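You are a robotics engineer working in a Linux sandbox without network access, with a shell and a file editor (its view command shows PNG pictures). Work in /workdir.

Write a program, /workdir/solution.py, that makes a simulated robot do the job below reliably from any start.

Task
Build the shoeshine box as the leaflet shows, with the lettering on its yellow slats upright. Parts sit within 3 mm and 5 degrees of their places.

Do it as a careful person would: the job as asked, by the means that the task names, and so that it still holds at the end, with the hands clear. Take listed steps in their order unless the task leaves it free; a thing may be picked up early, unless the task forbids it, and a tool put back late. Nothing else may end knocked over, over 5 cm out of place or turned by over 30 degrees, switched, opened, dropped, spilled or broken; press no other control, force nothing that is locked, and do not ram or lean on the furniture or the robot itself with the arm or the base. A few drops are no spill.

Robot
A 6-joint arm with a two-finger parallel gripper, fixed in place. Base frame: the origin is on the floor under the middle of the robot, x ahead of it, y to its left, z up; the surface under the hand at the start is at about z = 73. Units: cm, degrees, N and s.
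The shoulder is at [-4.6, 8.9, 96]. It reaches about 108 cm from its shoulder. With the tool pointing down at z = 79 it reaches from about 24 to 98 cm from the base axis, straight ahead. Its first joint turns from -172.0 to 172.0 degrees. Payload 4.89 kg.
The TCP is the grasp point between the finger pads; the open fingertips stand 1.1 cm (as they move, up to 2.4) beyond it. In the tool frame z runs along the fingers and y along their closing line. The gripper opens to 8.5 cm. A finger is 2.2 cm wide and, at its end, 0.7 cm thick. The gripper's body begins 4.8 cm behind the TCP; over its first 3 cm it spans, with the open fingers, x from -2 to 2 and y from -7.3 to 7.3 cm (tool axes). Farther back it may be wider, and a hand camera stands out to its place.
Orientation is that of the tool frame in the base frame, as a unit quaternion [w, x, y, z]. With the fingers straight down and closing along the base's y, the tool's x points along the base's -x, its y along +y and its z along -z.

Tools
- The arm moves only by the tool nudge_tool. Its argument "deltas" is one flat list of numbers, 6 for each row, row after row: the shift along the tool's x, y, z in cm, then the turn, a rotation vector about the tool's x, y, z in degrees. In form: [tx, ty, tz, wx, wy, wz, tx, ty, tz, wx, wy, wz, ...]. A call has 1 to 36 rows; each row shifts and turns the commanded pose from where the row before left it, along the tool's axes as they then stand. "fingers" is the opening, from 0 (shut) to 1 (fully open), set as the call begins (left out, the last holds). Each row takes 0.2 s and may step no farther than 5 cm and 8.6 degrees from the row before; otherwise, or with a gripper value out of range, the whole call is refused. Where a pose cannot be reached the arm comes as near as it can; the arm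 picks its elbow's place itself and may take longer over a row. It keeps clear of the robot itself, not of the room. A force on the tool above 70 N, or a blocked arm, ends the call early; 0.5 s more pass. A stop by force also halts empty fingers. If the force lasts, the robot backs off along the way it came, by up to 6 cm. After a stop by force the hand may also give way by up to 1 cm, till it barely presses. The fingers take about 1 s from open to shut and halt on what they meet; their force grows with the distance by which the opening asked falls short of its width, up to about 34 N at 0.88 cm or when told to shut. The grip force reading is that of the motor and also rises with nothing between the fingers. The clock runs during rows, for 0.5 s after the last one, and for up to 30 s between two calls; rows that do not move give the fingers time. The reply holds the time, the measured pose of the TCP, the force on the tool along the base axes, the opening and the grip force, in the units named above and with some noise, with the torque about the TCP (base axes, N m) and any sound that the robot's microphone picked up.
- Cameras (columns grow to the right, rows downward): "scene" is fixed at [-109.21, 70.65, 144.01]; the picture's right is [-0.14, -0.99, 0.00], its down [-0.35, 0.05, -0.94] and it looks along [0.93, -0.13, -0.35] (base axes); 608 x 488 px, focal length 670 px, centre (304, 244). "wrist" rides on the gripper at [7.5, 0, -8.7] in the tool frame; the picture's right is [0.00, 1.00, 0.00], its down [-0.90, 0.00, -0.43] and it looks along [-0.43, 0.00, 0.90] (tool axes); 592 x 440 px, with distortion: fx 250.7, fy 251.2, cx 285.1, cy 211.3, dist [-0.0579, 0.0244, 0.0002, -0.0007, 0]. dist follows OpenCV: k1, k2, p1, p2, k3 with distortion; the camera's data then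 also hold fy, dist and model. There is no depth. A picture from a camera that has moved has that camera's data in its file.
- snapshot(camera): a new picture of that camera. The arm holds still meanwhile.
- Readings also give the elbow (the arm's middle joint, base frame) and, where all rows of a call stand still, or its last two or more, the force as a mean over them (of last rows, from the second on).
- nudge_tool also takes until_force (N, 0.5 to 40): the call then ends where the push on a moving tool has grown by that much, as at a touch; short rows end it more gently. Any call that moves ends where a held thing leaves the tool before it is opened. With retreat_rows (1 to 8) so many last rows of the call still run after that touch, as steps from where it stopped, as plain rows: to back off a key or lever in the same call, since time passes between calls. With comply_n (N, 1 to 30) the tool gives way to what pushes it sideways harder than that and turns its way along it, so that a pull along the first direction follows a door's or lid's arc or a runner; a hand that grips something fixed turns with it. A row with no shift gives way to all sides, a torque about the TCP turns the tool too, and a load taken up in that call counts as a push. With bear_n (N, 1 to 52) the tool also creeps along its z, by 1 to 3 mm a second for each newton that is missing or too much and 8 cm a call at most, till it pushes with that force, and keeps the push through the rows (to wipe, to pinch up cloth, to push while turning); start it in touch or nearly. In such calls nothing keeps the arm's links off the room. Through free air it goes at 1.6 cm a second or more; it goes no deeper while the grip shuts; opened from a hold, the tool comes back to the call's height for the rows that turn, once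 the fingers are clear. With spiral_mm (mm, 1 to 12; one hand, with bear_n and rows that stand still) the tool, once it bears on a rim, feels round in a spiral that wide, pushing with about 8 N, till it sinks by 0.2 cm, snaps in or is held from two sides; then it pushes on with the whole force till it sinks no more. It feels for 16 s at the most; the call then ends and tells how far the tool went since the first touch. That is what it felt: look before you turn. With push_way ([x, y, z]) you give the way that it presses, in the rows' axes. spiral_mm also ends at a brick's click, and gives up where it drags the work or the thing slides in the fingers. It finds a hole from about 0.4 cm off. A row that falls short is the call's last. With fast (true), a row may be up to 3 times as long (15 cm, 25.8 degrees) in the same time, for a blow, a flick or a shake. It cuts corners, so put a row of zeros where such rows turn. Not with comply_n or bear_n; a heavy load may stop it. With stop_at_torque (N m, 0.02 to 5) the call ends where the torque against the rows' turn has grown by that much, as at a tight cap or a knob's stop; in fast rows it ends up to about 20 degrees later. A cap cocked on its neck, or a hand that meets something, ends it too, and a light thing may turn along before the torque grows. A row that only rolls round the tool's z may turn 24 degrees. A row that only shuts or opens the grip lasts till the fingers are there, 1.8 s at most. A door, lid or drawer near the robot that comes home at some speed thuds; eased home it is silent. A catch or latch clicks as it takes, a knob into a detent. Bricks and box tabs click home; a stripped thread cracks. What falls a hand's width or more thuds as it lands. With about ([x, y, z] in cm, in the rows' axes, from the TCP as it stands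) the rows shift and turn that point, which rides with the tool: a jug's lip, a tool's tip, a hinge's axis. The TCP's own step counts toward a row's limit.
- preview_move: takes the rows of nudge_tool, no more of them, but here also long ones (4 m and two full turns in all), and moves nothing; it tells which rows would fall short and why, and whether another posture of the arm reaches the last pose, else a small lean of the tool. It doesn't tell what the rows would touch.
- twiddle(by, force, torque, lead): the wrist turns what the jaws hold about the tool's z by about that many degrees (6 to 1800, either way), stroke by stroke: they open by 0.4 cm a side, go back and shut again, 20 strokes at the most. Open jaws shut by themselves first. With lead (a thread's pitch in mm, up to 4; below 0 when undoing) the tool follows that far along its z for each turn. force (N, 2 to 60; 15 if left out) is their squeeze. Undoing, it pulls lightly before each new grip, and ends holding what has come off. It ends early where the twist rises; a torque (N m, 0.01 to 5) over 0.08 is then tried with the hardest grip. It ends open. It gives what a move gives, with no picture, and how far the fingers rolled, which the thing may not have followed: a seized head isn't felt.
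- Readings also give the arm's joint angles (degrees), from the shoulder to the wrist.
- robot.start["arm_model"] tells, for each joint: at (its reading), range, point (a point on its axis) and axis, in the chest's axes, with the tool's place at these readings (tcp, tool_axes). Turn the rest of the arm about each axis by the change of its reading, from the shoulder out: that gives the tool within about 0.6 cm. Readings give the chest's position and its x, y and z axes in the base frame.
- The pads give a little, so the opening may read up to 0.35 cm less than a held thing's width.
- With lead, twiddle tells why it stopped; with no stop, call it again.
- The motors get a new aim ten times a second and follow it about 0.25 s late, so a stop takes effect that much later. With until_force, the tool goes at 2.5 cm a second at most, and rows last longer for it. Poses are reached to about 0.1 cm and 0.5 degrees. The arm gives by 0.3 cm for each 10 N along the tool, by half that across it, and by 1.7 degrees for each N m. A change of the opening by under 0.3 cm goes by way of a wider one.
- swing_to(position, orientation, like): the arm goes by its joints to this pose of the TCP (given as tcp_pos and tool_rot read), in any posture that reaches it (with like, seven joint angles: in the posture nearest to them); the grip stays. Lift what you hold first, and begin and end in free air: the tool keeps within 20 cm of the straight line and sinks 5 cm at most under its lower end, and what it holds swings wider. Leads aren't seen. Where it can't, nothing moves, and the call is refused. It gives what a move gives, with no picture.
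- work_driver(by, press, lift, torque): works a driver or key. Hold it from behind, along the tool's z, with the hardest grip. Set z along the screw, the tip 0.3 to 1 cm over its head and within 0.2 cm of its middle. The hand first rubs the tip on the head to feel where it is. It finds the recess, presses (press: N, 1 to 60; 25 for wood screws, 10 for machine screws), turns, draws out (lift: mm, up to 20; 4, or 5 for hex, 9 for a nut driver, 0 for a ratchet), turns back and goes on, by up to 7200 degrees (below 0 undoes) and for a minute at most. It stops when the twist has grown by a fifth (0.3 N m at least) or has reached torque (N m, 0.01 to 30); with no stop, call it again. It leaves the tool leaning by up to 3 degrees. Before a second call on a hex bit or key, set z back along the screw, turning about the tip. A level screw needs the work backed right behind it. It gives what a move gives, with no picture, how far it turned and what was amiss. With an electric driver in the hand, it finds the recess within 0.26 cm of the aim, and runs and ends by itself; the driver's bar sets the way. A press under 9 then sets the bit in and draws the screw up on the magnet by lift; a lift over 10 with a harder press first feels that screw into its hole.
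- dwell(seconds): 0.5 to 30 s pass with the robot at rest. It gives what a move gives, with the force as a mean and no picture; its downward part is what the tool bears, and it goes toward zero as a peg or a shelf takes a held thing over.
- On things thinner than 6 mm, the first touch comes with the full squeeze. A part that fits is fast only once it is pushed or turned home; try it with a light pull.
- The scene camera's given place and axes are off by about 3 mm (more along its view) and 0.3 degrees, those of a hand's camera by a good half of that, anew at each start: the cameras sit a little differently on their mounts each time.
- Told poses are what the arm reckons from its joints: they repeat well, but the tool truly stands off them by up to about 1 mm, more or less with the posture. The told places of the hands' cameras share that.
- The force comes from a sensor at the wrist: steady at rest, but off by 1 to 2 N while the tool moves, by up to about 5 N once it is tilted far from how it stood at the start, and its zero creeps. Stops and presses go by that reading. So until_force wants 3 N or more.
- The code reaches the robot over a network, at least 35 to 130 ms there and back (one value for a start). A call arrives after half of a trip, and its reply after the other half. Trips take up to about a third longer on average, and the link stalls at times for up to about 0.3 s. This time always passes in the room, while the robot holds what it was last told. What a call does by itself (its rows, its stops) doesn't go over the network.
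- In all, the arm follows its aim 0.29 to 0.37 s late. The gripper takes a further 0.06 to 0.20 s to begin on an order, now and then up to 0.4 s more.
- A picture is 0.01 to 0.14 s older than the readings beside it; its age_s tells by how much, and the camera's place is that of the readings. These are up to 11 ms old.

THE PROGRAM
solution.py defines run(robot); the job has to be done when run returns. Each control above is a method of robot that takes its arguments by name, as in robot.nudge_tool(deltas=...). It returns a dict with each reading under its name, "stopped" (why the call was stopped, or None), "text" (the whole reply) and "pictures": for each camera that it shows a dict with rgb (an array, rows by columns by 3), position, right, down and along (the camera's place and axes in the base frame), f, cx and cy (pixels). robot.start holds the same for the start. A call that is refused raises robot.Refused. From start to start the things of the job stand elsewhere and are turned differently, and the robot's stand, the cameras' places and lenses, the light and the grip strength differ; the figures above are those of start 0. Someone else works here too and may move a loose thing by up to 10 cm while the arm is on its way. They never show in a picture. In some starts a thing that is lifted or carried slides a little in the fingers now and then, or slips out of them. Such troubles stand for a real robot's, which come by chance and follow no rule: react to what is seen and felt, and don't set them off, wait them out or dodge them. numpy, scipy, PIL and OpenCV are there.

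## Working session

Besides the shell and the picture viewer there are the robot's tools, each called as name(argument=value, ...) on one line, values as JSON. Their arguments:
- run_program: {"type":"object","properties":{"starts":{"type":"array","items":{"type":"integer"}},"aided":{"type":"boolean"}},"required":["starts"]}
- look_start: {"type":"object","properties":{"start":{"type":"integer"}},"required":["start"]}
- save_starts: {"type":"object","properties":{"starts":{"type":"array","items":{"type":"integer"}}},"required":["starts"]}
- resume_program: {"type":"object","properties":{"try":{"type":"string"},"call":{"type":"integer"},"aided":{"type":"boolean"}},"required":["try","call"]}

Start 0 reads:
time: 0.0
tcp_pos: [27.76, 46.82, 102.78]
tool_rot: [-0.001, 0.0, 1.0, 0.0]
force: [0.0, 0.0, 0.0]
ft_torque: [0.0, 0.0, 0.0]
gripper_width: 8.53
gripper_force: 0.0
joint angles: [50.0, 3.2, 0.0, 103.8, 106.9, 89.9, 50.0]
elbow: [6.99, 2.3, 138.39]
chest position: [0.03, -0.0, 96.01]
chest axes: [[1.0, 0.0, 0.0], [0.0, 1.0, 0.0], [0.0, 0.0, 1.0]]
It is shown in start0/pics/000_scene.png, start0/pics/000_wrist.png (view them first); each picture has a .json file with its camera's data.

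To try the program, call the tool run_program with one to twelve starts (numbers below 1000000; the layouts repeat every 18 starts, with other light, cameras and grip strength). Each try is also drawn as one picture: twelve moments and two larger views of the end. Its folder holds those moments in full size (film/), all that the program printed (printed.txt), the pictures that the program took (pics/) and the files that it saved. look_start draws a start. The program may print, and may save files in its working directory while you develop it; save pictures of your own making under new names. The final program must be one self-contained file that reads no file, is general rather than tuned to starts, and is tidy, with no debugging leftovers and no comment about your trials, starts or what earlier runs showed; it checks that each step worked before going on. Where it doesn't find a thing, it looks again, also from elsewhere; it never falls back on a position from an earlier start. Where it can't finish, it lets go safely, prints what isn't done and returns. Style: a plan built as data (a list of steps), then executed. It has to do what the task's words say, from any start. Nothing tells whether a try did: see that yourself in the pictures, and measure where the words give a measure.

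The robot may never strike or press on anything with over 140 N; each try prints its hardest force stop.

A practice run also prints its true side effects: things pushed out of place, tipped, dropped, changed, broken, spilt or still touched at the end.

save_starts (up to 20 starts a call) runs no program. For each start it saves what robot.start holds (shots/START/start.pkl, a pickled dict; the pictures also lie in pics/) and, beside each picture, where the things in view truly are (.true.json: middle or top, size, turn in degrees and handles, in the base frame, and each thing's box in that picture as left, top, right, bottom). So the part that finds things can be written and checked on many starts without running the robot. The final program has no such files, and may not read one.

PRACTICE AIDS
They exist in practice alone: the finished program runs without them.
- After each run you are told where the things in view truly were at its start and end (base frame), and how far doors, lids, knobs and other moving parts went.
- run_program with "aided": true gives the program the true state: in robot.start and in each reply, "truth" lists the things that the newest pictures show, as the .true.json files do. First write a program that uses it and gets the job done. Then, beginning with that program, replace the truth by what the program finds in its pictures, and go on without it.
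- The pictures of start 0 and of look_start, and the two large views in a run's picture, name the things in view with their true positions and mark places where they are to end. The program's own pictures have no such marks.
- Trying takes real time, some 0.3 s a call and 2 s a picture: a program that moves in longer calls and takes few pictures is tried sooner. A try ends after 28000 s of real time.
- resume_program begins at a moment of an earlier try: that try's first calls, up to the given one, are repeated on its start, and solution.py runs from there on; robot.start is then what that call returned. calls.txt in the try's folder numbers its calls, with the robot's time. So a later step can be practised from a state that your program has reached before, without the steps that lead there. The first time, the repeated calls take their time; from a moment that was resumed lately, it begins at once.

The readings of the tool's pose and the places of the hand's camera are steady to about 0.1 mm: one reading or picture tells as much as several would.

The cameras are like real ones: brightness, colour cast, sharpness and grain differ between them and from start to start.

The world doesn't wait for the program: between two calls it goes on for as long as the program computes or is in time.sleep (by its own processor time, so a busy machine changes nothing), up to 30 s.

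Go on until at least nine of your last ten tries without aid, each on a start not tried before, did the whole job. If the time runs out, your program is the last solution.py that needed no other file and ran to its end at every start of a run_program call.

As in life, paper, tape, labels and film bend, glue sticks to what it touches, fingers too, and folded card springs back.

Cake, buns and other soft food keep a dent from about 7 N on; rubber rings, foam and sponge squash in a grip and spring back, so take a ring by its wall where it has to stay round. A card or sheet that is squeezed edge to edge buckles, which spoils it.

```bash
cd /workdir; ls -laR . | head -50; cat start0/pics/*.json; nproc; free -g
```

```text
.:
total 16
drwxr-xr-x  4 agent agent 4096 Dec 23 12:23 .
drwxr-xr-x 22 root  root  4096 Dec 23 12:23 ..
drwxr-xr-x  2 agent agent 4096 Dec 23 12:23 pics
drwxr-xr-x  3 agent agent 4096 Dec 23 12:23 start0

./pics:
total 8
drwxr-xr-x 2 agent agent 4096 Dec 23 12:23 .
drwxr-xr-x 4 agent agent 4096 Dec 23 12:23 ..

./start0:
total 12
drwxr-xr-x 3 agent agent 4096 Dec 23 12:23 .
drwxr-xr-x 4 agent agent 4096 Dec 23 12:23 ..
drwxr-xr-x 2 agent agent 4096 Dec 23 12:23 pics

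./start0/pics:
total 844
drwxr-xr-x 2 agent agent   4096 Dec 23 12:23 .
drwxr-xr-x 3 agent agent   4096 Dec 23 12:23 ..
-rw-r--r-- 1 agent agent    196 Jan  1  1970 000_scene.json
-rw-r--r-- 1 agent agent 432145 Jan  1  1970 000_scene.png
-rw-r--r-- 1 agent agent    270 Jan  1  1970 000_wrist.json
-rw-r--r-- 1 agent agent 410570 Jan  1  1970 000_wrist.png
{"position": [-109.21, 70.65, 144.01], "right": [-0.1408, -0.99, 0.0], "down": [-0.349, 0.0496, -0.9358], "along": [0.9265, -0.1317, -0.3525], "f": 670.4, "cx": 304.0, "cy": 244.0, "age_s": 0.087}{"position": [20.3, 46.74, 111.4], "right": [-0.0014, 1.0, 0.0001], "down": [0.9037, 0.0013, 0.4281], "along": [0.4281, 0.0007, -0.9037], "f": 250.7, "cx": 285.1, "cy": 211.3, "fy": 251.2, "dist": [-0.0579, 0.0244, 0.0002, -0.0007, 0], "model": "radial", "age_s": 0.044}2
               total        used        free      shared  buff/cache   available
Mem:               3           0           3           0           0           3
Swap:              0           0           0
```

View /workdir/start0/pics/000_scene.png

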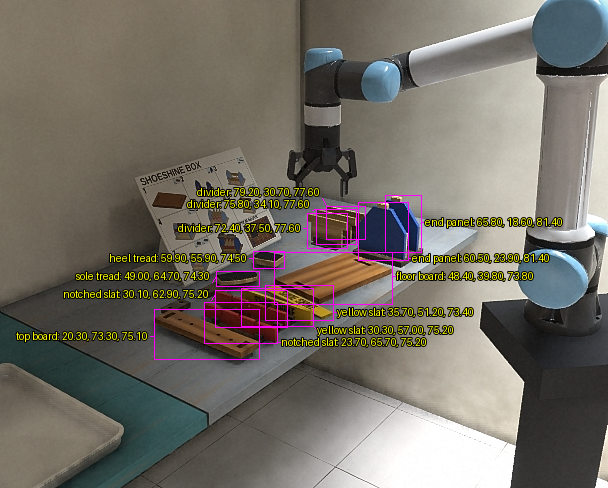

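View /workdir/start0/pics/000_wrist.png

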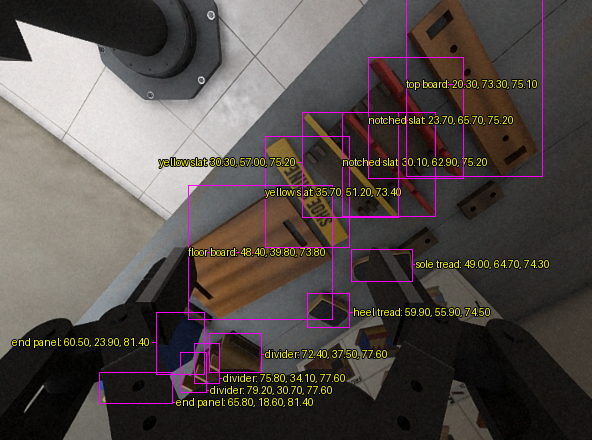

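save_starts(starts=[0,1,2,3,4,5,6,7,8,9,10,11,12,13,14,15,16,17])

```text
shots/0: start.pkl, pics/000_scene.true.json, pics/000_wrist.true.json
shots/1: start.pkl, pics/000_scene.true.json, pics/000_wrist.true.json
shots/2: start.pkl, pics/000_scene.true.json, pics/000_wrist.true.json
shots/3: start.pkl, pics/000_scene.true.json, pics/000_wrist.true.json
shots/4: start.pkl, pics/000_scene.true.json, pics/000_wrist.true.json
shots/5: start.pkl, pics/000_scene.true.json, pics/000_wrist.true.json
shots/6: start.pkl, pics/000_scene.true.json, pics/000_wrist.true.json
shots/7: start.pkl, pics/000_scene.true.json, pics/000_wrist.true.json
shots/8: start.pkl, pics/000_scene.true.json, pics/000_wrist.true.json
shots/9: start.pkl, pics/000_scene.true.json, pics/000_wrist.true.json
shots/10: start.pkl, pics/000_scene.true.json, pics/000_wrist.true.json
shots/11: start.pkl, pics/000_scene.true.json, pics/000_wrist.true.json
shots/12: start.pkl, pics/000_scene.true.json, pics/000_wrist.true.json
shots/13: start.pkl, pics/000_scene.true.json, pics/000_wrist.true.json
shots/14: start.pkl, pics/000_scene.true.json, pics/000_wrist.true.json
shots/15: start.pkl, pics/000_scene.true.json, pics/000_wrist.true.json
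shots/16: start.pkl, pics/000_scene.true.json, pics/000_wrist.true.json
shots/17: start.pkl, pics/000_scene.true.json, pics/000_wrist.true.json
```

```bash
cd /workdir; ls -R shots/0; cat shots/0/pics/000_scene.true.json; python3 -c "
import pickle
d=pickle.load(open('shots/0/start.pkl','rb'))
for k,v in d.items():
    if k=='pictures':
        for c,p in v.items(): print(c,{a:(b if a!='rgb' else b.shape) for a,b in p.items()})
    else: print(k,v)
"; python3 -c "import cv2,scipy,numpy,sys;print(cv2.__version__,scipy.__version__,numpy.__version__,sys.version)"; pip list 2>/dev/null
```

```text
shots/0:
pics
start.pkl

shots/0/pics:
000_scene.json
000_scene.png
000_scene.true.json
000_wrist.json
000_wrist.png
000_wrist.true.json
{"time_s": 0.0, "things": [{"name": "floor board", "centre": [48.4, 39.8, 73.8], "size": [27.0, 16.4, 1.6], "yaw": 125.0, "tilt": 0, "foot_top_z": [73.0, 74.6], "box": [274, 252, 392, 304]}, {"name": "end panel", "centre": [60.5, 23.9, 81.4], "size": [2.0, 14.8, 16.1], "yaw": -45.0, "tilt": 0, "foot_top_z": [73.3, 89.4], "box": [358, 202, 408, 260]}, {"name": "end panel", "centre": [65.8, 18.6, 81.4], "size": [2.0, 14.8, 16.1], "yaw": -45.0, "tilt": 0, "foot_top_z": [73.3, 89.4], "box": [385, 195, 421, 252]}, {"name": "yellow slat", "centre": [35.7, 51.2, 73.4], "size": [20.7, 0.8, 3.5], "yaw": 34.0, "tilt": 90, "foot_top_z": [73.0, 73.8], "box": [265, 285, 333, 320]}, {"name": "notched slat", "centre": [30.1, 62.9, 75.2], "size": [20.7, 0.8, 3.5], "yaw": 46.0, "tilt": 0, "foot_top_z": [73.5, 77.0], "box": [215, 290, 287, 327]}, {"name": "yellow slat", "centre": [30.3, 57.0, 75.2], "size": [20.7, 0.8, 3.5], "yaw": 45.0, "tilt": 0, "foot_top_z": [73.5, 77.0], "box": [241, 288, 313, 326]}, {"name": "notched slat", "centre": [23.7, 65.7, 75.2], "size":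 [20.7, 0.8, 3.5], "yaw": 45.0, "tilt": 0, "foot_top_z": [73.5, 77.0], "box": [204, 302, 277, 343]}, {"name": "divider", "centre": [72.4, 37.5, 77.6], "size": [0.6, 13.8, 8.2], "yaw": -45.0, "tilt": 0, "foot_top_z": [73.5, 81.7], "box": [307, 213, 347, 248]}, {"name": "divider", "centre": [75.8, 34.1, 77.6], "size": [0.6, 13.8, 8.2], "yaw": -45.0, "tilt": 0, "foot_top_z": [73.5, 81.7], "box": [316, 209, 356, 244]}, {"name": "divider", "centre": [79.2, 30.7, 77.6], "size": [0.6, 13.8, 8.2], "yaw": -45.0, "tilt": 0, "foot_top_z": [73.5, 81.7], "box": [326, 206, 365, 239]}, {"name": "top board", "centre": [20.3, 73.3, 75.1], "size": [25.6, 5.6, 1.4], "yaw": 45.0, "tilt": 0, "foot_top_z": [74.4, 75.8], "box": [154, 309, 259, 359]}, {"name": "sole tread", "centre": [49.0, 64.7, 74.3], "size": [10.7, 5.7, 2.4], "yaw": -74.0, "tilt": 3, "foot_top_z": [72.7, 75.8], "box": [216, 271, 259, 286]}, {"name": "heel tread", "centre": [59.9, 55.9, 74.5], "size": [7.4, 5.1, 3.0], "yaw": -124.0, "tilt": 0, "foot_top_z": [73.0, 76.0], "box": [253, 251, 284, 268]}]}stopped None
text time: 0.0
tcp_pos: [27.76, 46.82, 102.78]
tool_rot: [-0.001, 0.0, 1.0, 0.0]
force: [0.0, 0.0, 0.0]
ft_torque: [0.0, 0.0, 0.0]
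gripper_width: 8.53
gripper_force: 0.0
joint angles: [50.0, 3.2, 0.0, 103.8, 106.9, 89.9, 50.0]
elbow: [6.99, 2.3, 138.39]
chest position: [0.03, -0.0, 96.01]
chest axes: [[1.0, 0.0, 0.0], [0.0, 1.0, 0.0], [0.0, 0.0, 1.0]]
time 0.0
tcp_pos [27.76, 46.82, 102.78]
tool_rot [-0.001, 0.0, 1.0, 0.0]
force [0.0, 0.0, 0.0]
ft_torque [0.0, 0.0, 0.0]
gripper_width 8.53
gripper_force 0.0
joint angles [50.0, 3.2, 0.0, 103.8, 106.9, 89.9, 50.0]
elbow [6.99, 2.3, 138.39]
chest position [0.03, -0.0, 96.01]
chest axes [[1.0, 0.0, 0.0], [0.0, 1.0, 0.0], [0.0, 0.0, 1.0]]
scene {'position': array([-109.21,   70.65,  144.01]), 'right': array([-0.1408, -0.99  ,  0.    ]), 'down': array([-0.349 ,  0.0496, -0.9358]), 'along': array([ 0.9265, -0.1317, -0.3525]), 'f': 670.4, 'cx': 304.0, 'cy': 244.0, 'age_s': 0.087, 'rgb': (488, 608, 3)}
wrist {'position': array([ 20.3 ,  46.74, 111.4 ]), 'right': array([-1.4e-03,  1.0e+00,  1.0e-04]), 'down': array([0.9037, 0.0013, 0.4281]), 'along': array([ 4.281e-01,  7.000e-04, -9.037e-01]), 'f': 250.7, 'cx': 285.1, 'cy': 211.3, 'fy': 251.2, 'dist': array([-0.0579,  0.0244,  0.0002, -0.0007,  0.    ]), 'model': 'radial', 'age_s': 0.044, 'rgb': (440, 592, 3)}
arm_model {'at': [49.98, 3.2, 0.0, 103.79, 106.94, 89.91, 49.97], 'range': [[-170.0, 170.0], [-95.0, 112.0], [0.0, 0.0], [2.0, 164.0], [-66.0, 273.0], [-170.0, 170.0], [-175.0, 175.0]], 'point': [[6.0, 0.0, 0.0], [-4.57, 8.88, 0.0], [-4.57, 8.88, 0.0], [6.99, 2.27, 42.43], [31.1, 30.97, 30.98], [21.37, 39.14, 30.98], [27.79, 46.8, 20.98]], 'axis': [[0.0, 0.0, 1.0], [-0.7658, 0.6431, 0.0], [0.0, 0.0, 0.0], [-0.7658, 0.6431, 0.0], [0.7658, -0.6431, 0.0], [-0.6431, -0.7658, 0.0008], [-0.0018, 0.0004, -1.0]], 'slides': [False, False, False, False, False, False, False], 'tcp': [27.76, 46.81, 6.77], 'tool_axes':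 [[-1.0, -0.0002, 0.0018], [-0.0002, 1.0, 0.0004], [-0.0018, 0.0004, -1.0]]}
4.12.0 1.16.1 2.3.5 3.13.15 (main, Aug  5 2026, 12:25:43) [GCC 15.3.0]
```

```bash
cd /workdir; mkdir -p v; python3 -c "
import cv2,numpy as np
ims=[cv2.imread(f'shots/{i}/pics/000_scene.png') for i in range(18)]
for k in range(3):
    m=np.vstack([np.hstack(ims[k*6+j*3:k*6+j*3+3]) for j in range(2)])
    cv2.imwrite(f'v/sc{k}.png',m)
ims=[cv2.imread(f'shots/{i}/pics/000_wrist.png') for i in range(18)]
for k in range(3):
    m=np.vstack([np.hstack(ims[k*6+j*3:k*6+j*3+3]) for j in range(2)])
    cv2.imwrite(f'v/wr{k}.png',m)
im=cv2.imread('shots/0/pics/000_scene.png')
cv2.imwrite('v/a.png',cv2.resize(im[130:380,120:440],None,fx=4,fy=4,interpolation=cv2.INTER_CUBIC))
"
```

```text
(no output)
```

View /workdir/v/a.png

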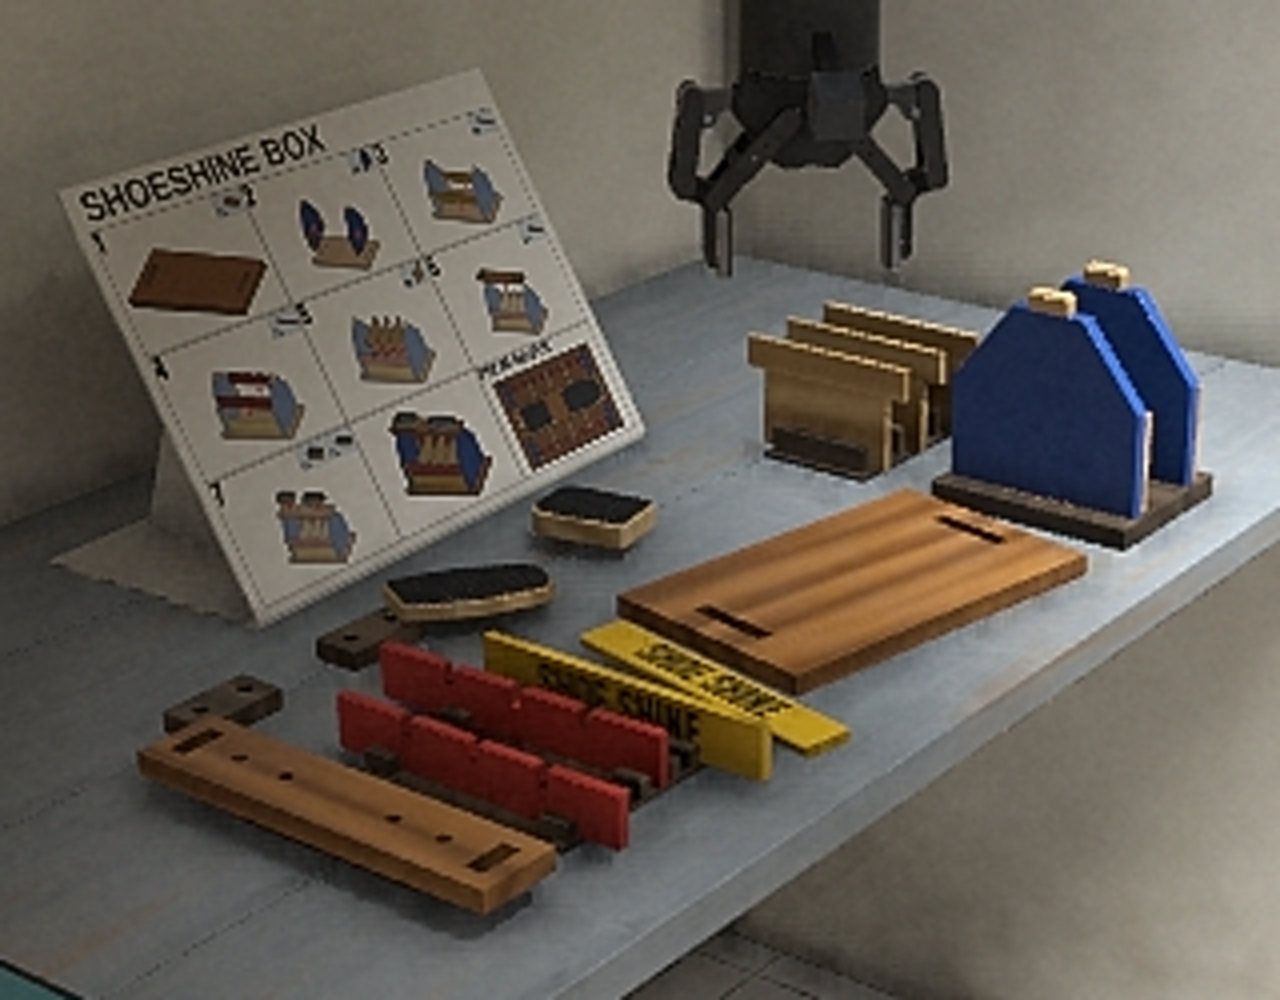

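View /workdir/v/sc0.png

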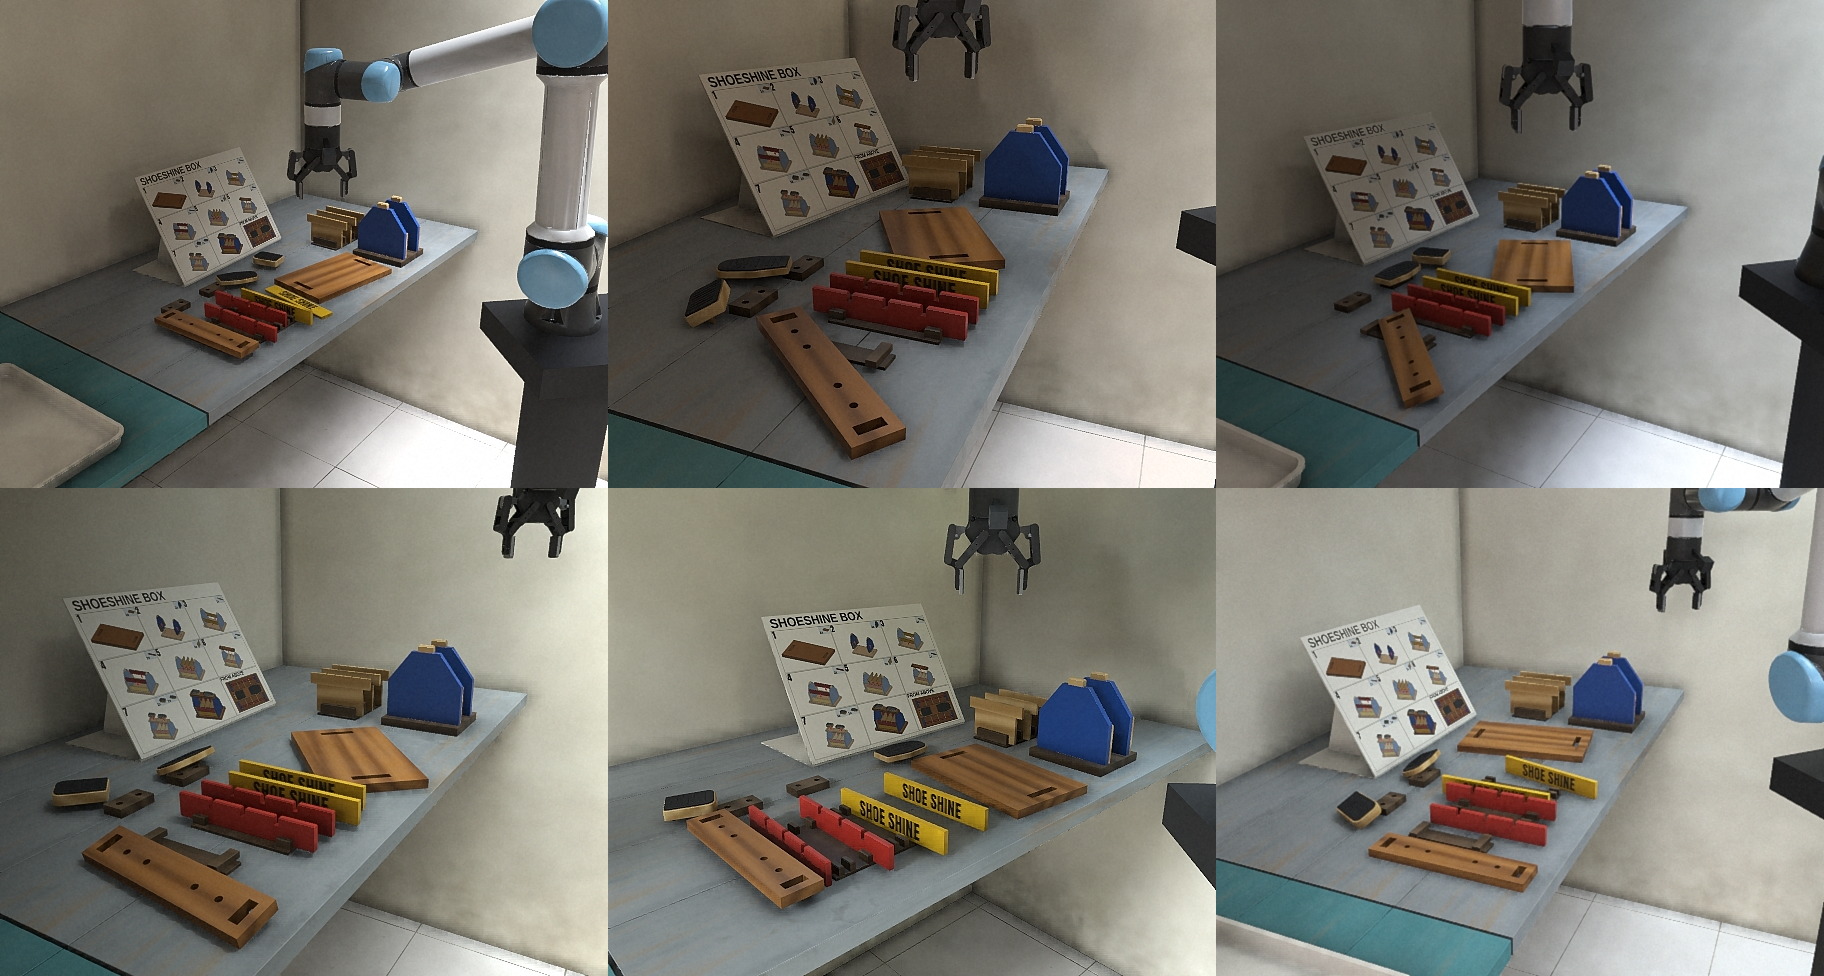

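View /workdir/v/wr0.png

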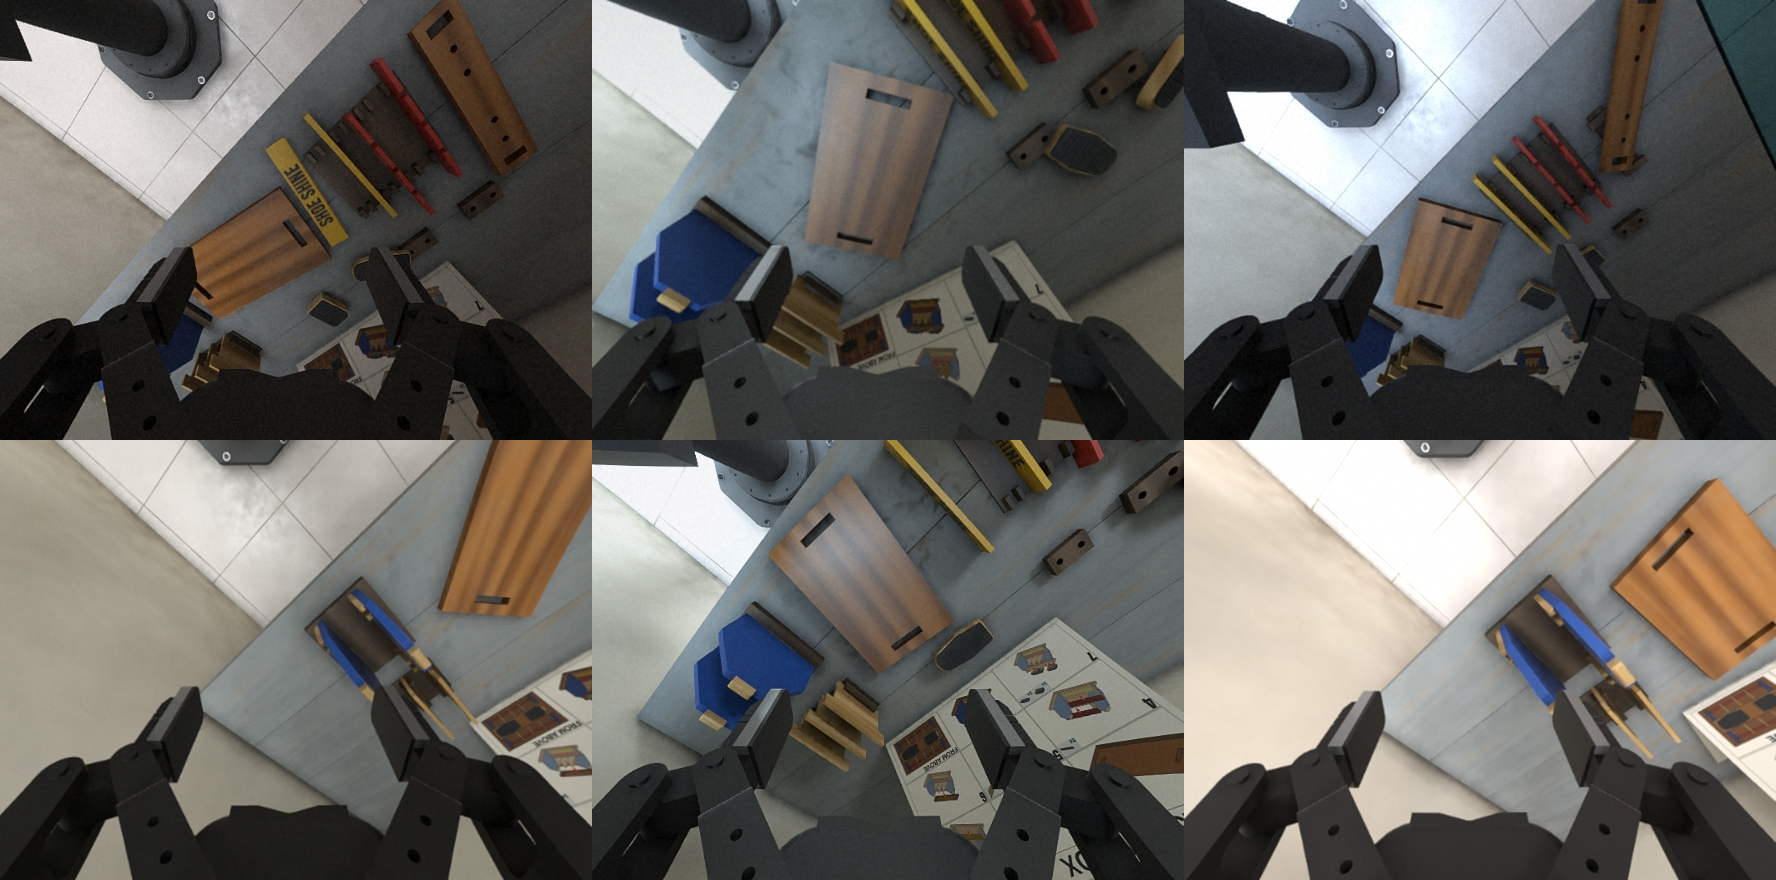

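View /workdir/v/sc1.png

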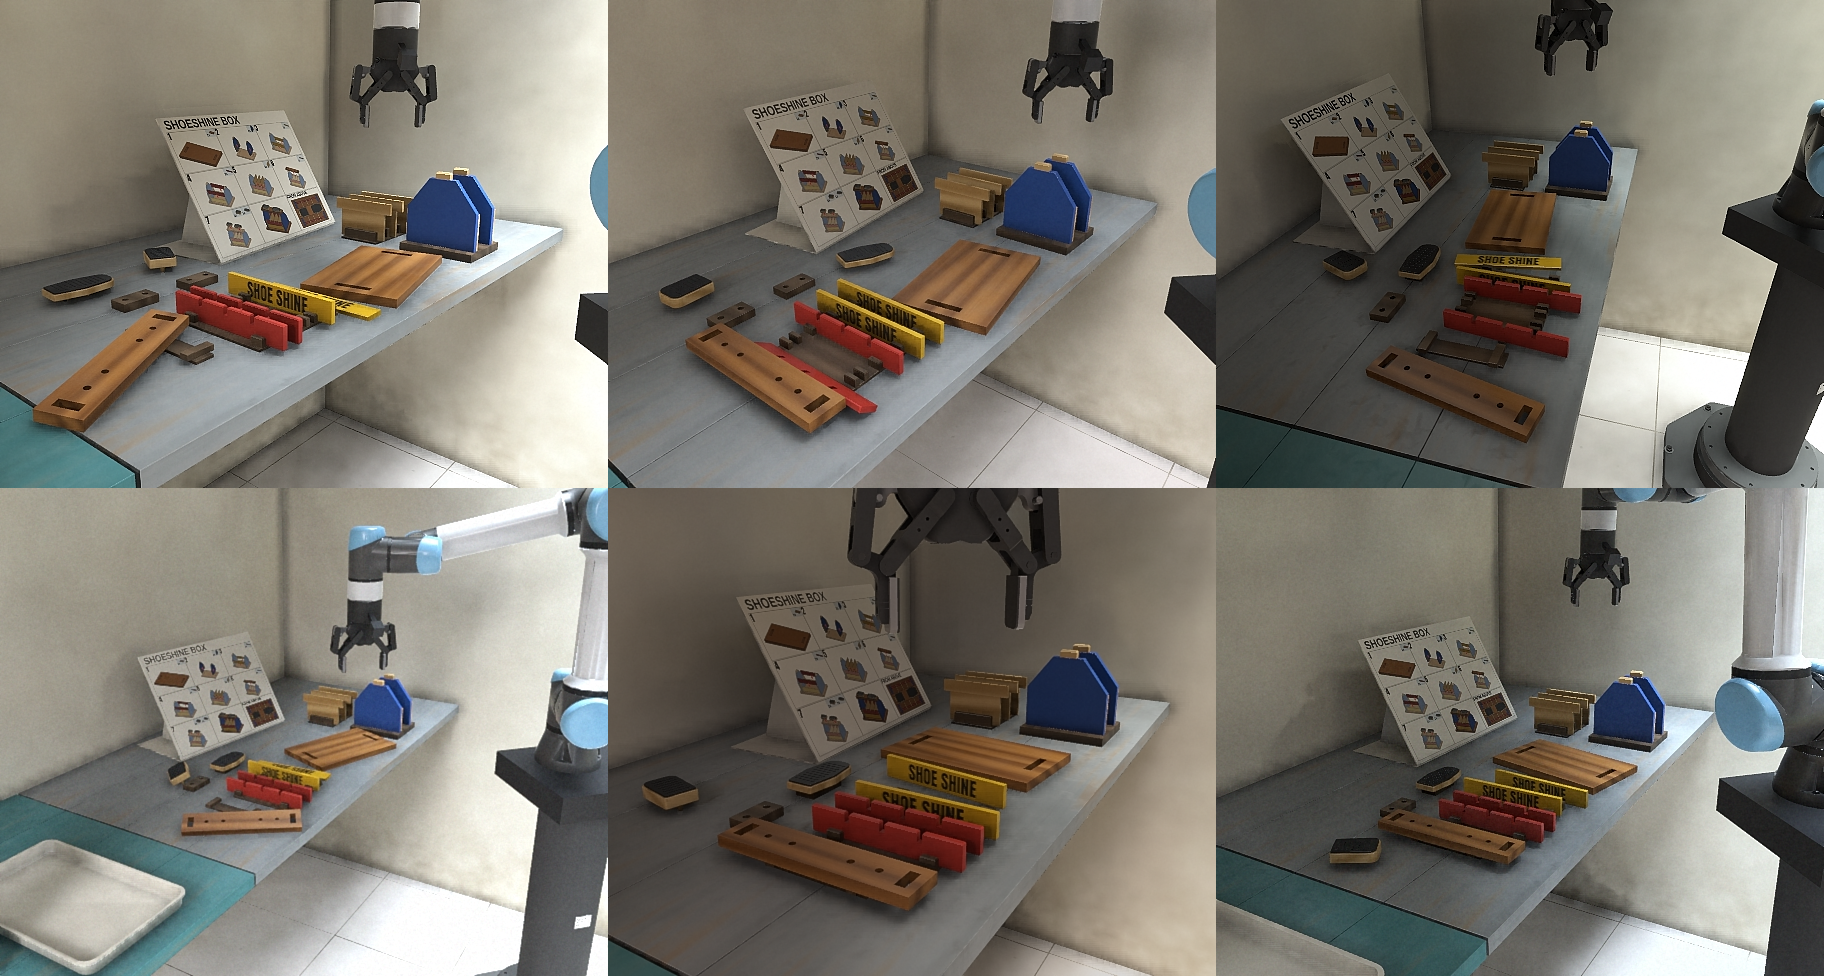

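View /workdir/v/sc2.png

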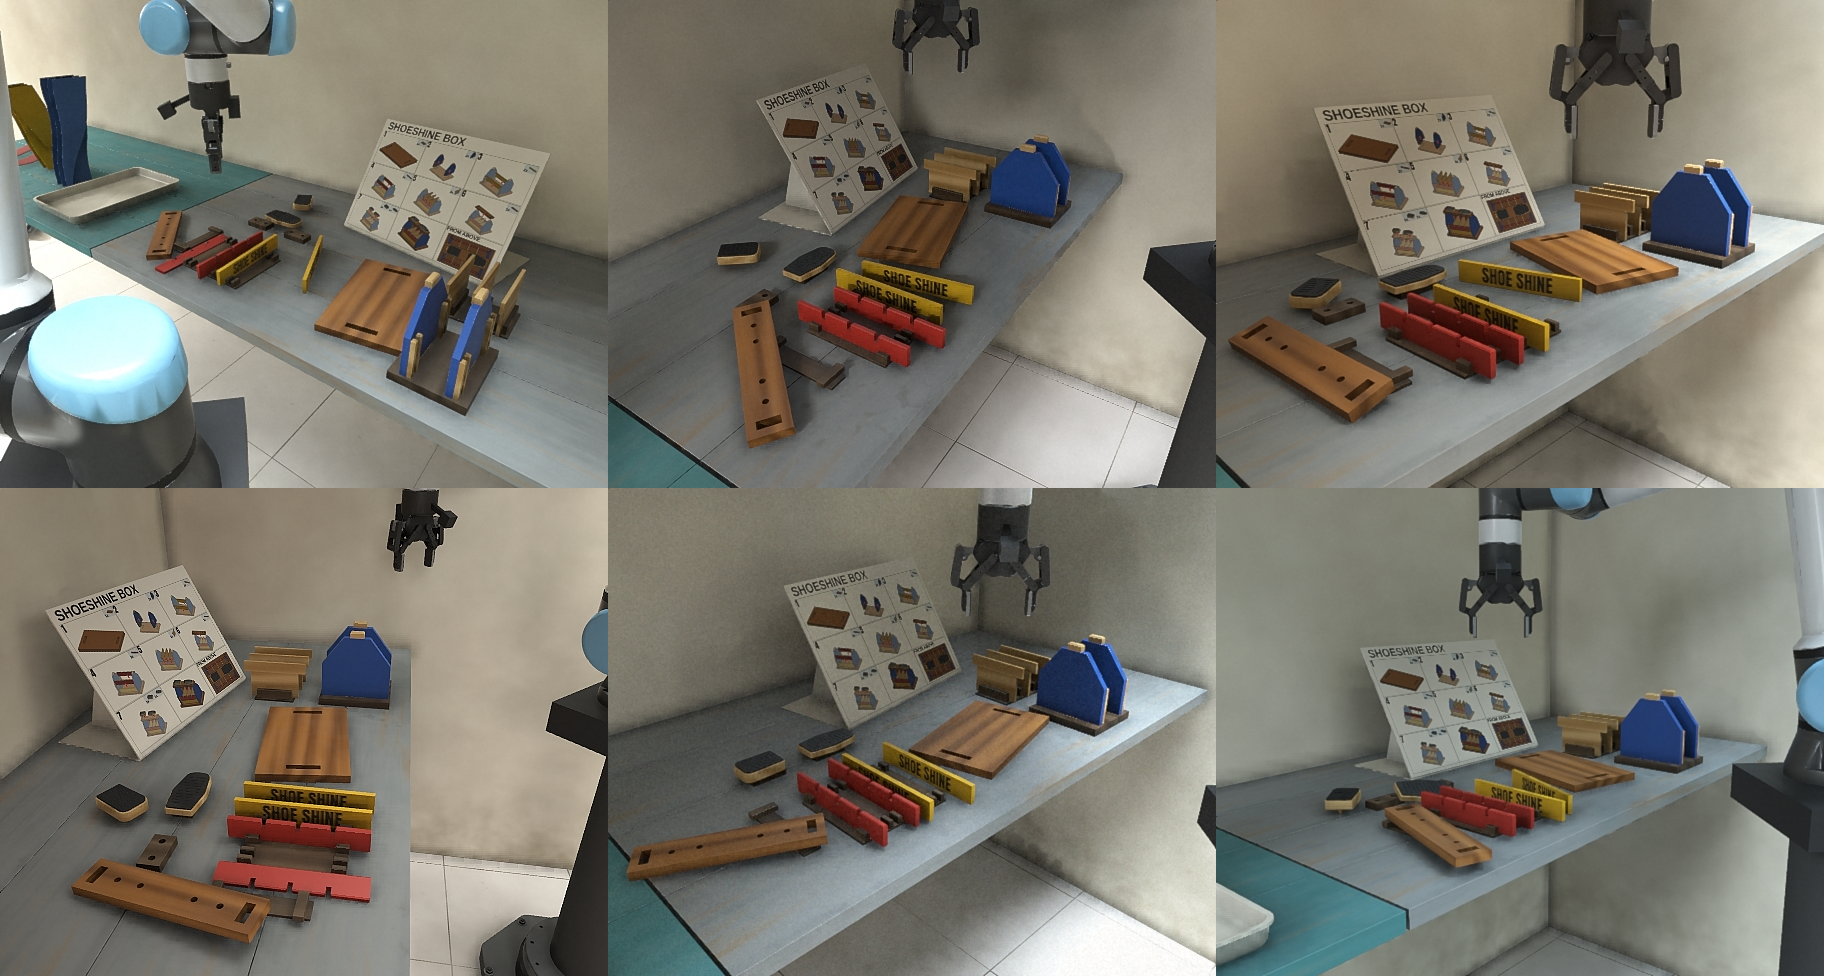

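```bash
cd /workdir; python3 -c "
import json,pickle
for i in range(18):
    d=pickle.load(open(f'shots/{i}/start.pkl','rb'))
    print('==',i,d['tcp_pos'],d['chest position'],d['pictures']['scene']['position'],round(d['pictures']['wrist']['f']))
    T={}
    for c in ['scene','wrist']:
        for t in json.load(open(f'shots/{i}/pics/000_{c}.true.json'))['things']:
            T[(t['name'],tuple(t['centre']))]=t
    print('; '.join('%s %s y%d t%d'%(t['name'].replace(' ','')[:5],str(t['centre']).replace(' ',''),t['yaw'],t['tilt']) for t in T.values()))
    if i<4: print({t['name']:t['size'] for t in T.values()})
"
```

```text
== 0 [27.76, 46.82, 102.78] [0.03, -0.0, 96.01] [-109.21   70.65  144.01] 251
floor [48.4,39.8,73.8] y125 t0; endpa [60.5,23.9,81.4] y-45 t0; endpa [65.8,18.6,81.4] y-45 t0; yello [35.7,51.2,73.4] y34 t90; notch [30.1,62.9,75.2] y46 t0; yello [30.3,57.0,75.2] y45 t0; notch [23.7,65.7,75.2] y45 t0; divid [72.4,37.5,77.6] y-45 t0; divid [75.8,34.1,77.6] y-45 t0; divid [79.2,30.7,77.6] y-45 t0; topbo [20.3,73.3,75.1] y45 t0; solet [49.0,64.7,74.3] y-74 t3; heelt [59.9,55.9,74.5] y-124 t0
{'floor board': [27.0, 16.4, 1.6], 'end panel': [2.0, 14.8, 16.1], 'yellow slat': [20.7, 0.8, 3.5], 'notched slat': [20.7, 0.8, 3.5], 'divider': [0.6, 13.8, 8.2], 'top board': [25.6, 5.6, 1.4], 'sole tread': [10.7, 5.7, 2.4], 'heel tread': [7.4, 5.1, 3.0]}
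== 1 [31.44, 48.42, 101.4] [0.01, 0.01, 96.0] [-57.98  90.06 111.32] 251
floor [35.4,47.4,73.8] y166 t0; endpa [46.4,23.9,81.4] y-45 t0; endpa [51.7,18.6,81.4] y-45 t0; yello [19.1,56.2,75.2] y45 t0; notch [12.7,62.5,75.2] y45 t0; yello [15.9,59.4,75.2] y45 t0; notch [9.5,65.7,75.2] y45 t0; divid [58.3,37.5,77.6] y-45 t0; divid [61.7,34.1,77.6] y-45 t0; divid [65.1,30.7,77.6] y-45 t0; topbo [0.5,76.5,74.6] y9 t4; solet [31.4,78.4,74.3] y70 t3; heelt [21.7,85.7,74.5] y168 t25; leafl [66.7,60.3,86.3] y-57 t0
{'floor board': [27.0, 16.4, 1.6], 'end panel': [2.0, 14.8, 16.1], 'yellow slat': [20.7, 0.8, 3.5], 'notched slat': [20.7, 0.8, 3.5], 'divider': [0.6, 13.8, 8.2], 'top board': [25.6, 5.6, 1.4], 'sole tread': [10.7, 5.7, 2.4], 'heel tread': [7.4, 5.1, 3.0], 'leaflet': [42.0, 19.3, 26.5]}
== 2 [16.66, 51.34, 107.64] [-0.0, 0.01, 96.0] [-86.04  83.35 125.17] 251
floor [42.3,45.9,73.8] y162 t0; endpa [57.0,27.4,81.4] y-45 t0; endpa [62.3,22.1,81.4] y-45 t0; yello [29.7,59.7,75.2] y45 t0; notch [23.3,66.1,75.2] y45 t0; yello [26.5,62.9,75.2] y45 t0; notch [20.1,69.3,75.2] y45 t0; divid [68.9,41.0,77.6] y-45 t0; divid [72.3,37.6,77.6] y-45 t0; divid [75.7,34.2,77.6] y-45 t0; topbo [8.4,75.9,74.7] y4 t15; solet [42.1,74.1,74.5] y-45 t0; heelt [50.0,66.6,74.5] y-119 t0
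{'floor board': [27.0, 16.4, 1.6], 'end panel': [2.0, 14.8, 16.1], 'yellow slat': [20.7, 0.8, 3.5], 'notched slat': [20.7, 0.8, 3.5], 'divider': [0.6, 13.8, 8.2], 'top board': [25.6, 5.6, 1.4], 'sole tread': [10.7, 5.7, 2.4], 'heel tread': [7.4, 5.1, 3.0]}
== 3 [54.02, 14.91, 106.45] [0.01, 0.0, 96.0] [-46.34  83.17 109.22] 251
floor [45.5,50.9,73.8] y176 t0; endpa [60.5,31.0,81.4] y-45 t0; endpa [65.8,25.7,81.4] y-45 t0; yello [33.2,63.3,75.2] y45 t0; notch [26.8,69.6,75.2] y45 t0; yello [29.0,65.5,75.2] y45 t0; notch [23.7,72.8,75.2] y45 t0; divid [72.4,44.5,77.6] y-45 t0; divid [75.8,41.2,77.6] y-45 t0; divid [79.2,37.8,77.6] y-45 t0; topbo [13.2,82.5,74.4] y36 t15; solet [48.7,78.4,74.2] y136 t23; heelt [39.1,93.6,74.5] y-91 t0
{'floor board': [27.0, 16.4, 1.6], 'end panel': [2.0, 14.8, 16.1], 'yellow slat': [20.7, 0.8, 3.5], 'notched slat': [20.7, 0.8, 3.5], 'divider': [0.6, 13.8, 8.2], 'top board': [25.6, 5.6, 1.4], 'sole tread': [10.7, 5.7, 2.4], 'heel tread': [7.4, 5.1, 3.0]}
== 4 [32.36, 37.93, 106.17] [-0.01, -0.02, 95.99] [-62.16  45.91 111.39] 251
floor [33.1,36.0,73.8] y39 t0; endpa [42.9,20.4,81.4] y-45 t0; endpa [48.2,15.1,81.4] y-45 t0; yello [20.4,46.7,74.7] y49 t0; notch [8.9,58.7,75.2] y45 t0; yello [12.4,52.5,75.2] y49 t0; notch [5.9,65.8,74.7] y43 t0; divid [54.7,33.9,77.6] y-45 t0; divid [58.1,30.5,77.6] y-45 t0; divid [61.5,27.2,77.6] y-45 t0; topbo [2.6,69.8,75.1] y45 t0; solet [43.3,52.7,74.2] y-46 t0; heelt [16.1,82.9,74.6] y111 t3; leafl [59.6,61.2,86.3] y-45 t0
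== 5 [55.34, 8.74, 101.27] [0.02, -0.02, 96.01] [-71.66  98.34 126.44] 251
floor [55.8,45.3,73.8] y54 t0; endpa [60.5,23.9,81.4] y-45 t0; endpa [65.8,18.6,81.4] y-45 t0; yello [34.2,49.8,74.7] y31 t0; notch [26.8,62.5,75.2] y45 t0; yello [30.0,62.4,75.2] y45 t0; notch [20.5,67.2,74.7] y45 t0; divid [72.4,37.5,77.6] y-45 t0; divid [75.8,34.1,77.6] y-45 t0; divid [79.2,30.7,77.6] y-45 t0; topbo [13.4,75.2,73.7] y-135 t0; solet [49.7,70.6,74.2] y142 t23; heelt [33.3,85.4,74.5] y20 t25
== 6 [51.19, 30.09, 99.85] [-0.0, 0.01, 96.0] [-54.25  56.58 106.29] 251
floor [46.4,33.0,73.8] y-33 t0; endpa [60.5,16.8,81.4] y-45 t0; endpa [65.8,11.5,81.4] y-45 t0; yello [34.5,45.0,73.4] y47 t90; notch [25.5,56.6,75.2] y46 t0; yello [31.6,51.3,75.2] y44 t0; notch [23.7,58.7,75.2] y45 t0; divid [72.4,30.4,77.6] y-45 t0; divid [75.8,27.0,77.6] y-45 t0; divid [79.2,23.6,77.6] y-45 t0; topbo [13.5,70.7,74.5] y161 t5; solet [40.8,82.2,74.2] y-50 t0; heelt [55.7,71.6,74.5] y-164 t0; leafl [78.3,54.7,86.3] y-39 t0
== 7 [38.48, 24.06, 99.98] [0.01, 0.0, 95.98] [-53.65  60.12 119.32] 251
floor [29.4,41.0,73.8] y145 t0; endpa [46.4,23.9,81.4] y-45 t0; endpa [51.7,18.6,81.4] y-45 t0; yello [19.1,56.2,75.2] y45 t0; notch [12.7,62.5,75.2] y45 t0; yello [15.9,59.4,75.2] y45 t0; notch [5.9,67.0,74.2] y44 t59; divid [58.3,37.5,77.6] y-45 t0; divid [61.7,34.1,77.6] y-45 t0; divid [65.1,30.7,77.6] y-45 t0; topbo [6.1,73.4,75.1] y44 t0; solet [40.0,58.6,74.2] y-67 t0; heelt [28.8,88.3,74.5] y-42 t0
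== 8 [37.0, 40.53, 107.19] [-0.0, -0.01, 96.01] [-44.74  98.17 126.24] 251
floor [43.7,49.0,73.8] y142 t0; endpa [49.9,27.4,81.4] y-45 t0; endpa [55.2,22.1,81.4] y-45 t0; yello [28.6,58.8,73.4] y57 t90; notch [15.9,63.0,75.2] y45 t0; yello [19.4,62.9,75.2] y45 t0; notch [9.1,70.0,74.7] y41 t0; divid [61.8,41.0,77.6] y-45 t0; divid [65.2,37.6,77.6] y-45 t0; divid [68.6,34.2,77.6] y-45 t0; topbo [3.0,81.3,73.7] y34 t0; solet [35.0,74.1,74.5] y-45 t0; heelt [40.4,87.1,74.5] y26 t0
== 9 [14.51, 49.68, 104.75] [0.01, 0.01, 96.0] [-123.59   98.27  143.49] 251
floor [42.1,45.9,73.8] y113 t0; endpa [53.5,31.0,81.4] y-45 t0; endpa [58.8,25.7,81.4] y-45 t0; yello [31.7,62.4,73.4] y50 t90; notch [19.8,69.6,75.2] y45 t0; yello [25.3,66.2,75.2] y44 t0; notch [16.6,72.8,75.2] y45 t0; divid [65.3,44.5,77.6] y-45 t0; divid [68.7,41.2,77.6] y-45 t0; divid [72.1,37.8,77.6] y-45 t0; topbo [5.0,79.7,74.4] y80 t15; solet [38.6,77.7,74.5] y-45 t0; heelt [34.2,90.9,74.5] y-178 t25
== 10 [-4.67, 57.38, 102.58] [0.02, 0.0, 96.01] [-47.49  71.15 107.23] 251
floor [45.0,37.6,73.8] y-140 t0; endpa [53.5,16.8,81.4] y-45 t0; endpa [58.8,11.5,81.4] y-45 t0; yello [33.2,46.6,74.7] y38 t0; notch [19.8,55.5,75.2] y45 t0; yello [22.9,52.3,75.2] y45 t0; notch [16.6,58.7,75.2] y45 t0; divid [65.3,30.4,77.6] y-45 t0; divid [68.7,27.0,77.6] y-45 t0; divid [72.1,23.6,77.6] y-45 t0; topbo [13.2,66.3,75.1] y45 t0; solet [38.6,63.5,74.5] y-45 t0; heelt [37.6,84.6,74.5] y-148 t0
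== 11 [56.24, 21.97, 107.37] [-0.0, 0.01, 96.0] [-82.73  79.04 125.5 ] 251
floor [45.7,32.4,73.8] y-147 t0; endpa [57.0,13.3,81.4] y-45 t0; endpa [62.3,8.0,81.4] y-45 t0; yello [32.4,42.1,74.7] y41 t0; notch [23.3,51.9,75.2] y45 t0; yello [29.0,48.8,75.2] y45 t0; notch [20.1,55.1,75.2] y45 t0; divid [68.9,26.9,77.6] y-45 t0; divid [72.3,23.5,77.6] y-45 t0; divid [75.7,20.1,77.6] y-45 t0; topbo [16.8,62.7,75.1] y45 t0; solet [42.1,60.0,74.5] y-45 t0; heelt [15.6,77.8,74.5] y77 t0
== 12 [13.16, 56.36, 99.27] [0.01, 0.02, 96.01] [ 18.12 -32.43 127.18] 251
floor [43.7,40.2,73.8] y55 t0; endpa [46.4,23.9,81.4] y-45 t0; endpa [51.7,18.6,81.4] y-45 t0; yello [32.6,55.8,74.7] y70 t0; notch [14.5,61.5,75.2] y45 t0; yello [18.3,58.8,75.2] y49 t0; notch [5.4,66.5,73.4] y45 t90; divid [58.3,37.5,77.6] y-45 t0; divid [61.7,34.1,77.6] y-45 t0; divid [65.1,30.7,77.6] y-45 t0; topbo [-2.7,77.9,73.7] y-91 t0; solet [28.4,80.1,74.2] y-48 t0; heelt [35.1,90.1,74.5] y73 t0
== 13 [39.28, 46.05, 107.25] [0.01, -0.01, 95.99] [-55.66  70.06 125.89] 251
floor [43.4,48.3,73.8] y-28 t0; endpa [46.4,23.9,81.4] y-45 t0; endpa [51.7,18.6,81.4] y-45 t0; yello [21.6,53.3,74.7] y54 t0; notch [12.4,59.9,75.2] y45 t0; yello [17.9,58.9,75.3] y46 t0; notch [9.5,65.7,75.2] y45 t0; divid [58.3,37.5,77.6] y-45 t0; divid [61.7,34.1,77.6] y-45 t0; divid [65.1,30.7,77.6] y-45 t0; topbo [5.5,78.8,74.9] y-172 t7; solet [31.5,70.6,74.5] y-45 t0; heelt [37.8,83.8,74.5] y87 t0; leafl [67.5,61.0,86.3] y-37 t0
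== 14 [13.39, 44.1, 99.53] [0.01, 0.01, 96.02] [-60.92  57.49 107.98] 251
floor [43.8,42.2,73.8] y-152 t0; endpa [46.4,23.9,81.4] y-45 t0; endpa [51.7,18.6,81.4] y-45 t0; yello [30.6,54.9,74.7] y61 t0; notch [12.7,62.5,75.2] y45 t0; yello [15.9,59.4,75.2] y45 t0; notch [9.5,65.7,75.2] y45 t0; divid [58.3,37.5,77.6] y-45 t0; divid [61.7,34.1,77.6] y-45 t0; divid [65.1,30.7,77.6] y-45 t0; topbo [5.4,79.9,74.4] y47 t15; solet [31.5,70.6,74.5] y-45 t0; heelt [25.9,84.2,74.5] y-11 t0
== 15 [52.25, 17.16, 100.97] [0.01, -0.0, 95.98] [-35.86 108.53 124.61] 251
floor [40.2,54.9,73.8] y-38 t0; endpa [49.9,34.5,81.4] y-45 t0; endpa [55.2,29.2,81.4] y-45 t0; yello [22.6,66.8,75.2] y45 t0; notch [16.2,73.2,75.2] y45 t0; yello [19.5,70.1,75.2] y45 t0; notch [10.3,78.3,73.6] y45 t99; divid [61.8,48.1,77.6] y-45 t0; divid [65.2,44.7,77.6] y-45 t0; divid [68.6,41.3,77.6] y-45 t0; topbo [15.9,93.1,74.7] y-147 t5; solet [35.0,81.2,74.5] y-45 t0; heelt [38.5,91.0,74.5] y18 t0
== 16 [33.5, 42.1, 101.08] [0.01, 0.0, 95.99] [-58.54  53.4  123.62] 251
floor [44.5,42.1,73.8] y149 t0; endpa [53.5,23.9,81.4] y-45 t0; endpa [58.8,18.6,81.4] y-45 t0; yello [28.4,52.9,74.7] y45 t0; notch [21.4,61.5,75.2] y46 t0; yello [22.9,59.4,75.2] y45 t0; notch [16.6,65.7,75.2] y45 t0; divid [65.3,37.5,77.6] y-45 t0; divid [68.7,34.1,77.6] y-45 t0; divid [72.1,30.7,77.6] y-45 t0; topbo [7.7,79.3,74.6] y-76 t4; solet [38.6,70.6,74.5] y-45 t0; heelt [28.5,80.7,74.8] y-45 t0
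== 17 [21.66, 55.25, 103.9] [0.0, 0.01, 95.99] [-99.62  63.71 109.43] 251
floor [38.8,41.1,73.8] y31 t0; endpa [42.9,20.4,81.4] y-45 t0; endpa [48.2,15.1,81.4] y-45 t0; yello [19.4,48.3,74.7] y23 t0; notch [9.2,59.0,75.2] y45 t0; yello [12.7,53.1,75.2] y42 t0; notch [6.0,62.2,75.2] y45 t0; divid [54.7,33.9,77.6] y-45 t0; divid [58.1,30.5,77.6] y-45 t0; divid [61.5,27.2,77.6] y-45 t0; topbo [-2.3,67.2,75.1] y-153 t0; solet [21.7,69.7,74.3] y-66 t22; heelt [16.9,83.6,74.5] y176 t0; leafl [57.0,64.7,86.3] y-45 t0
```

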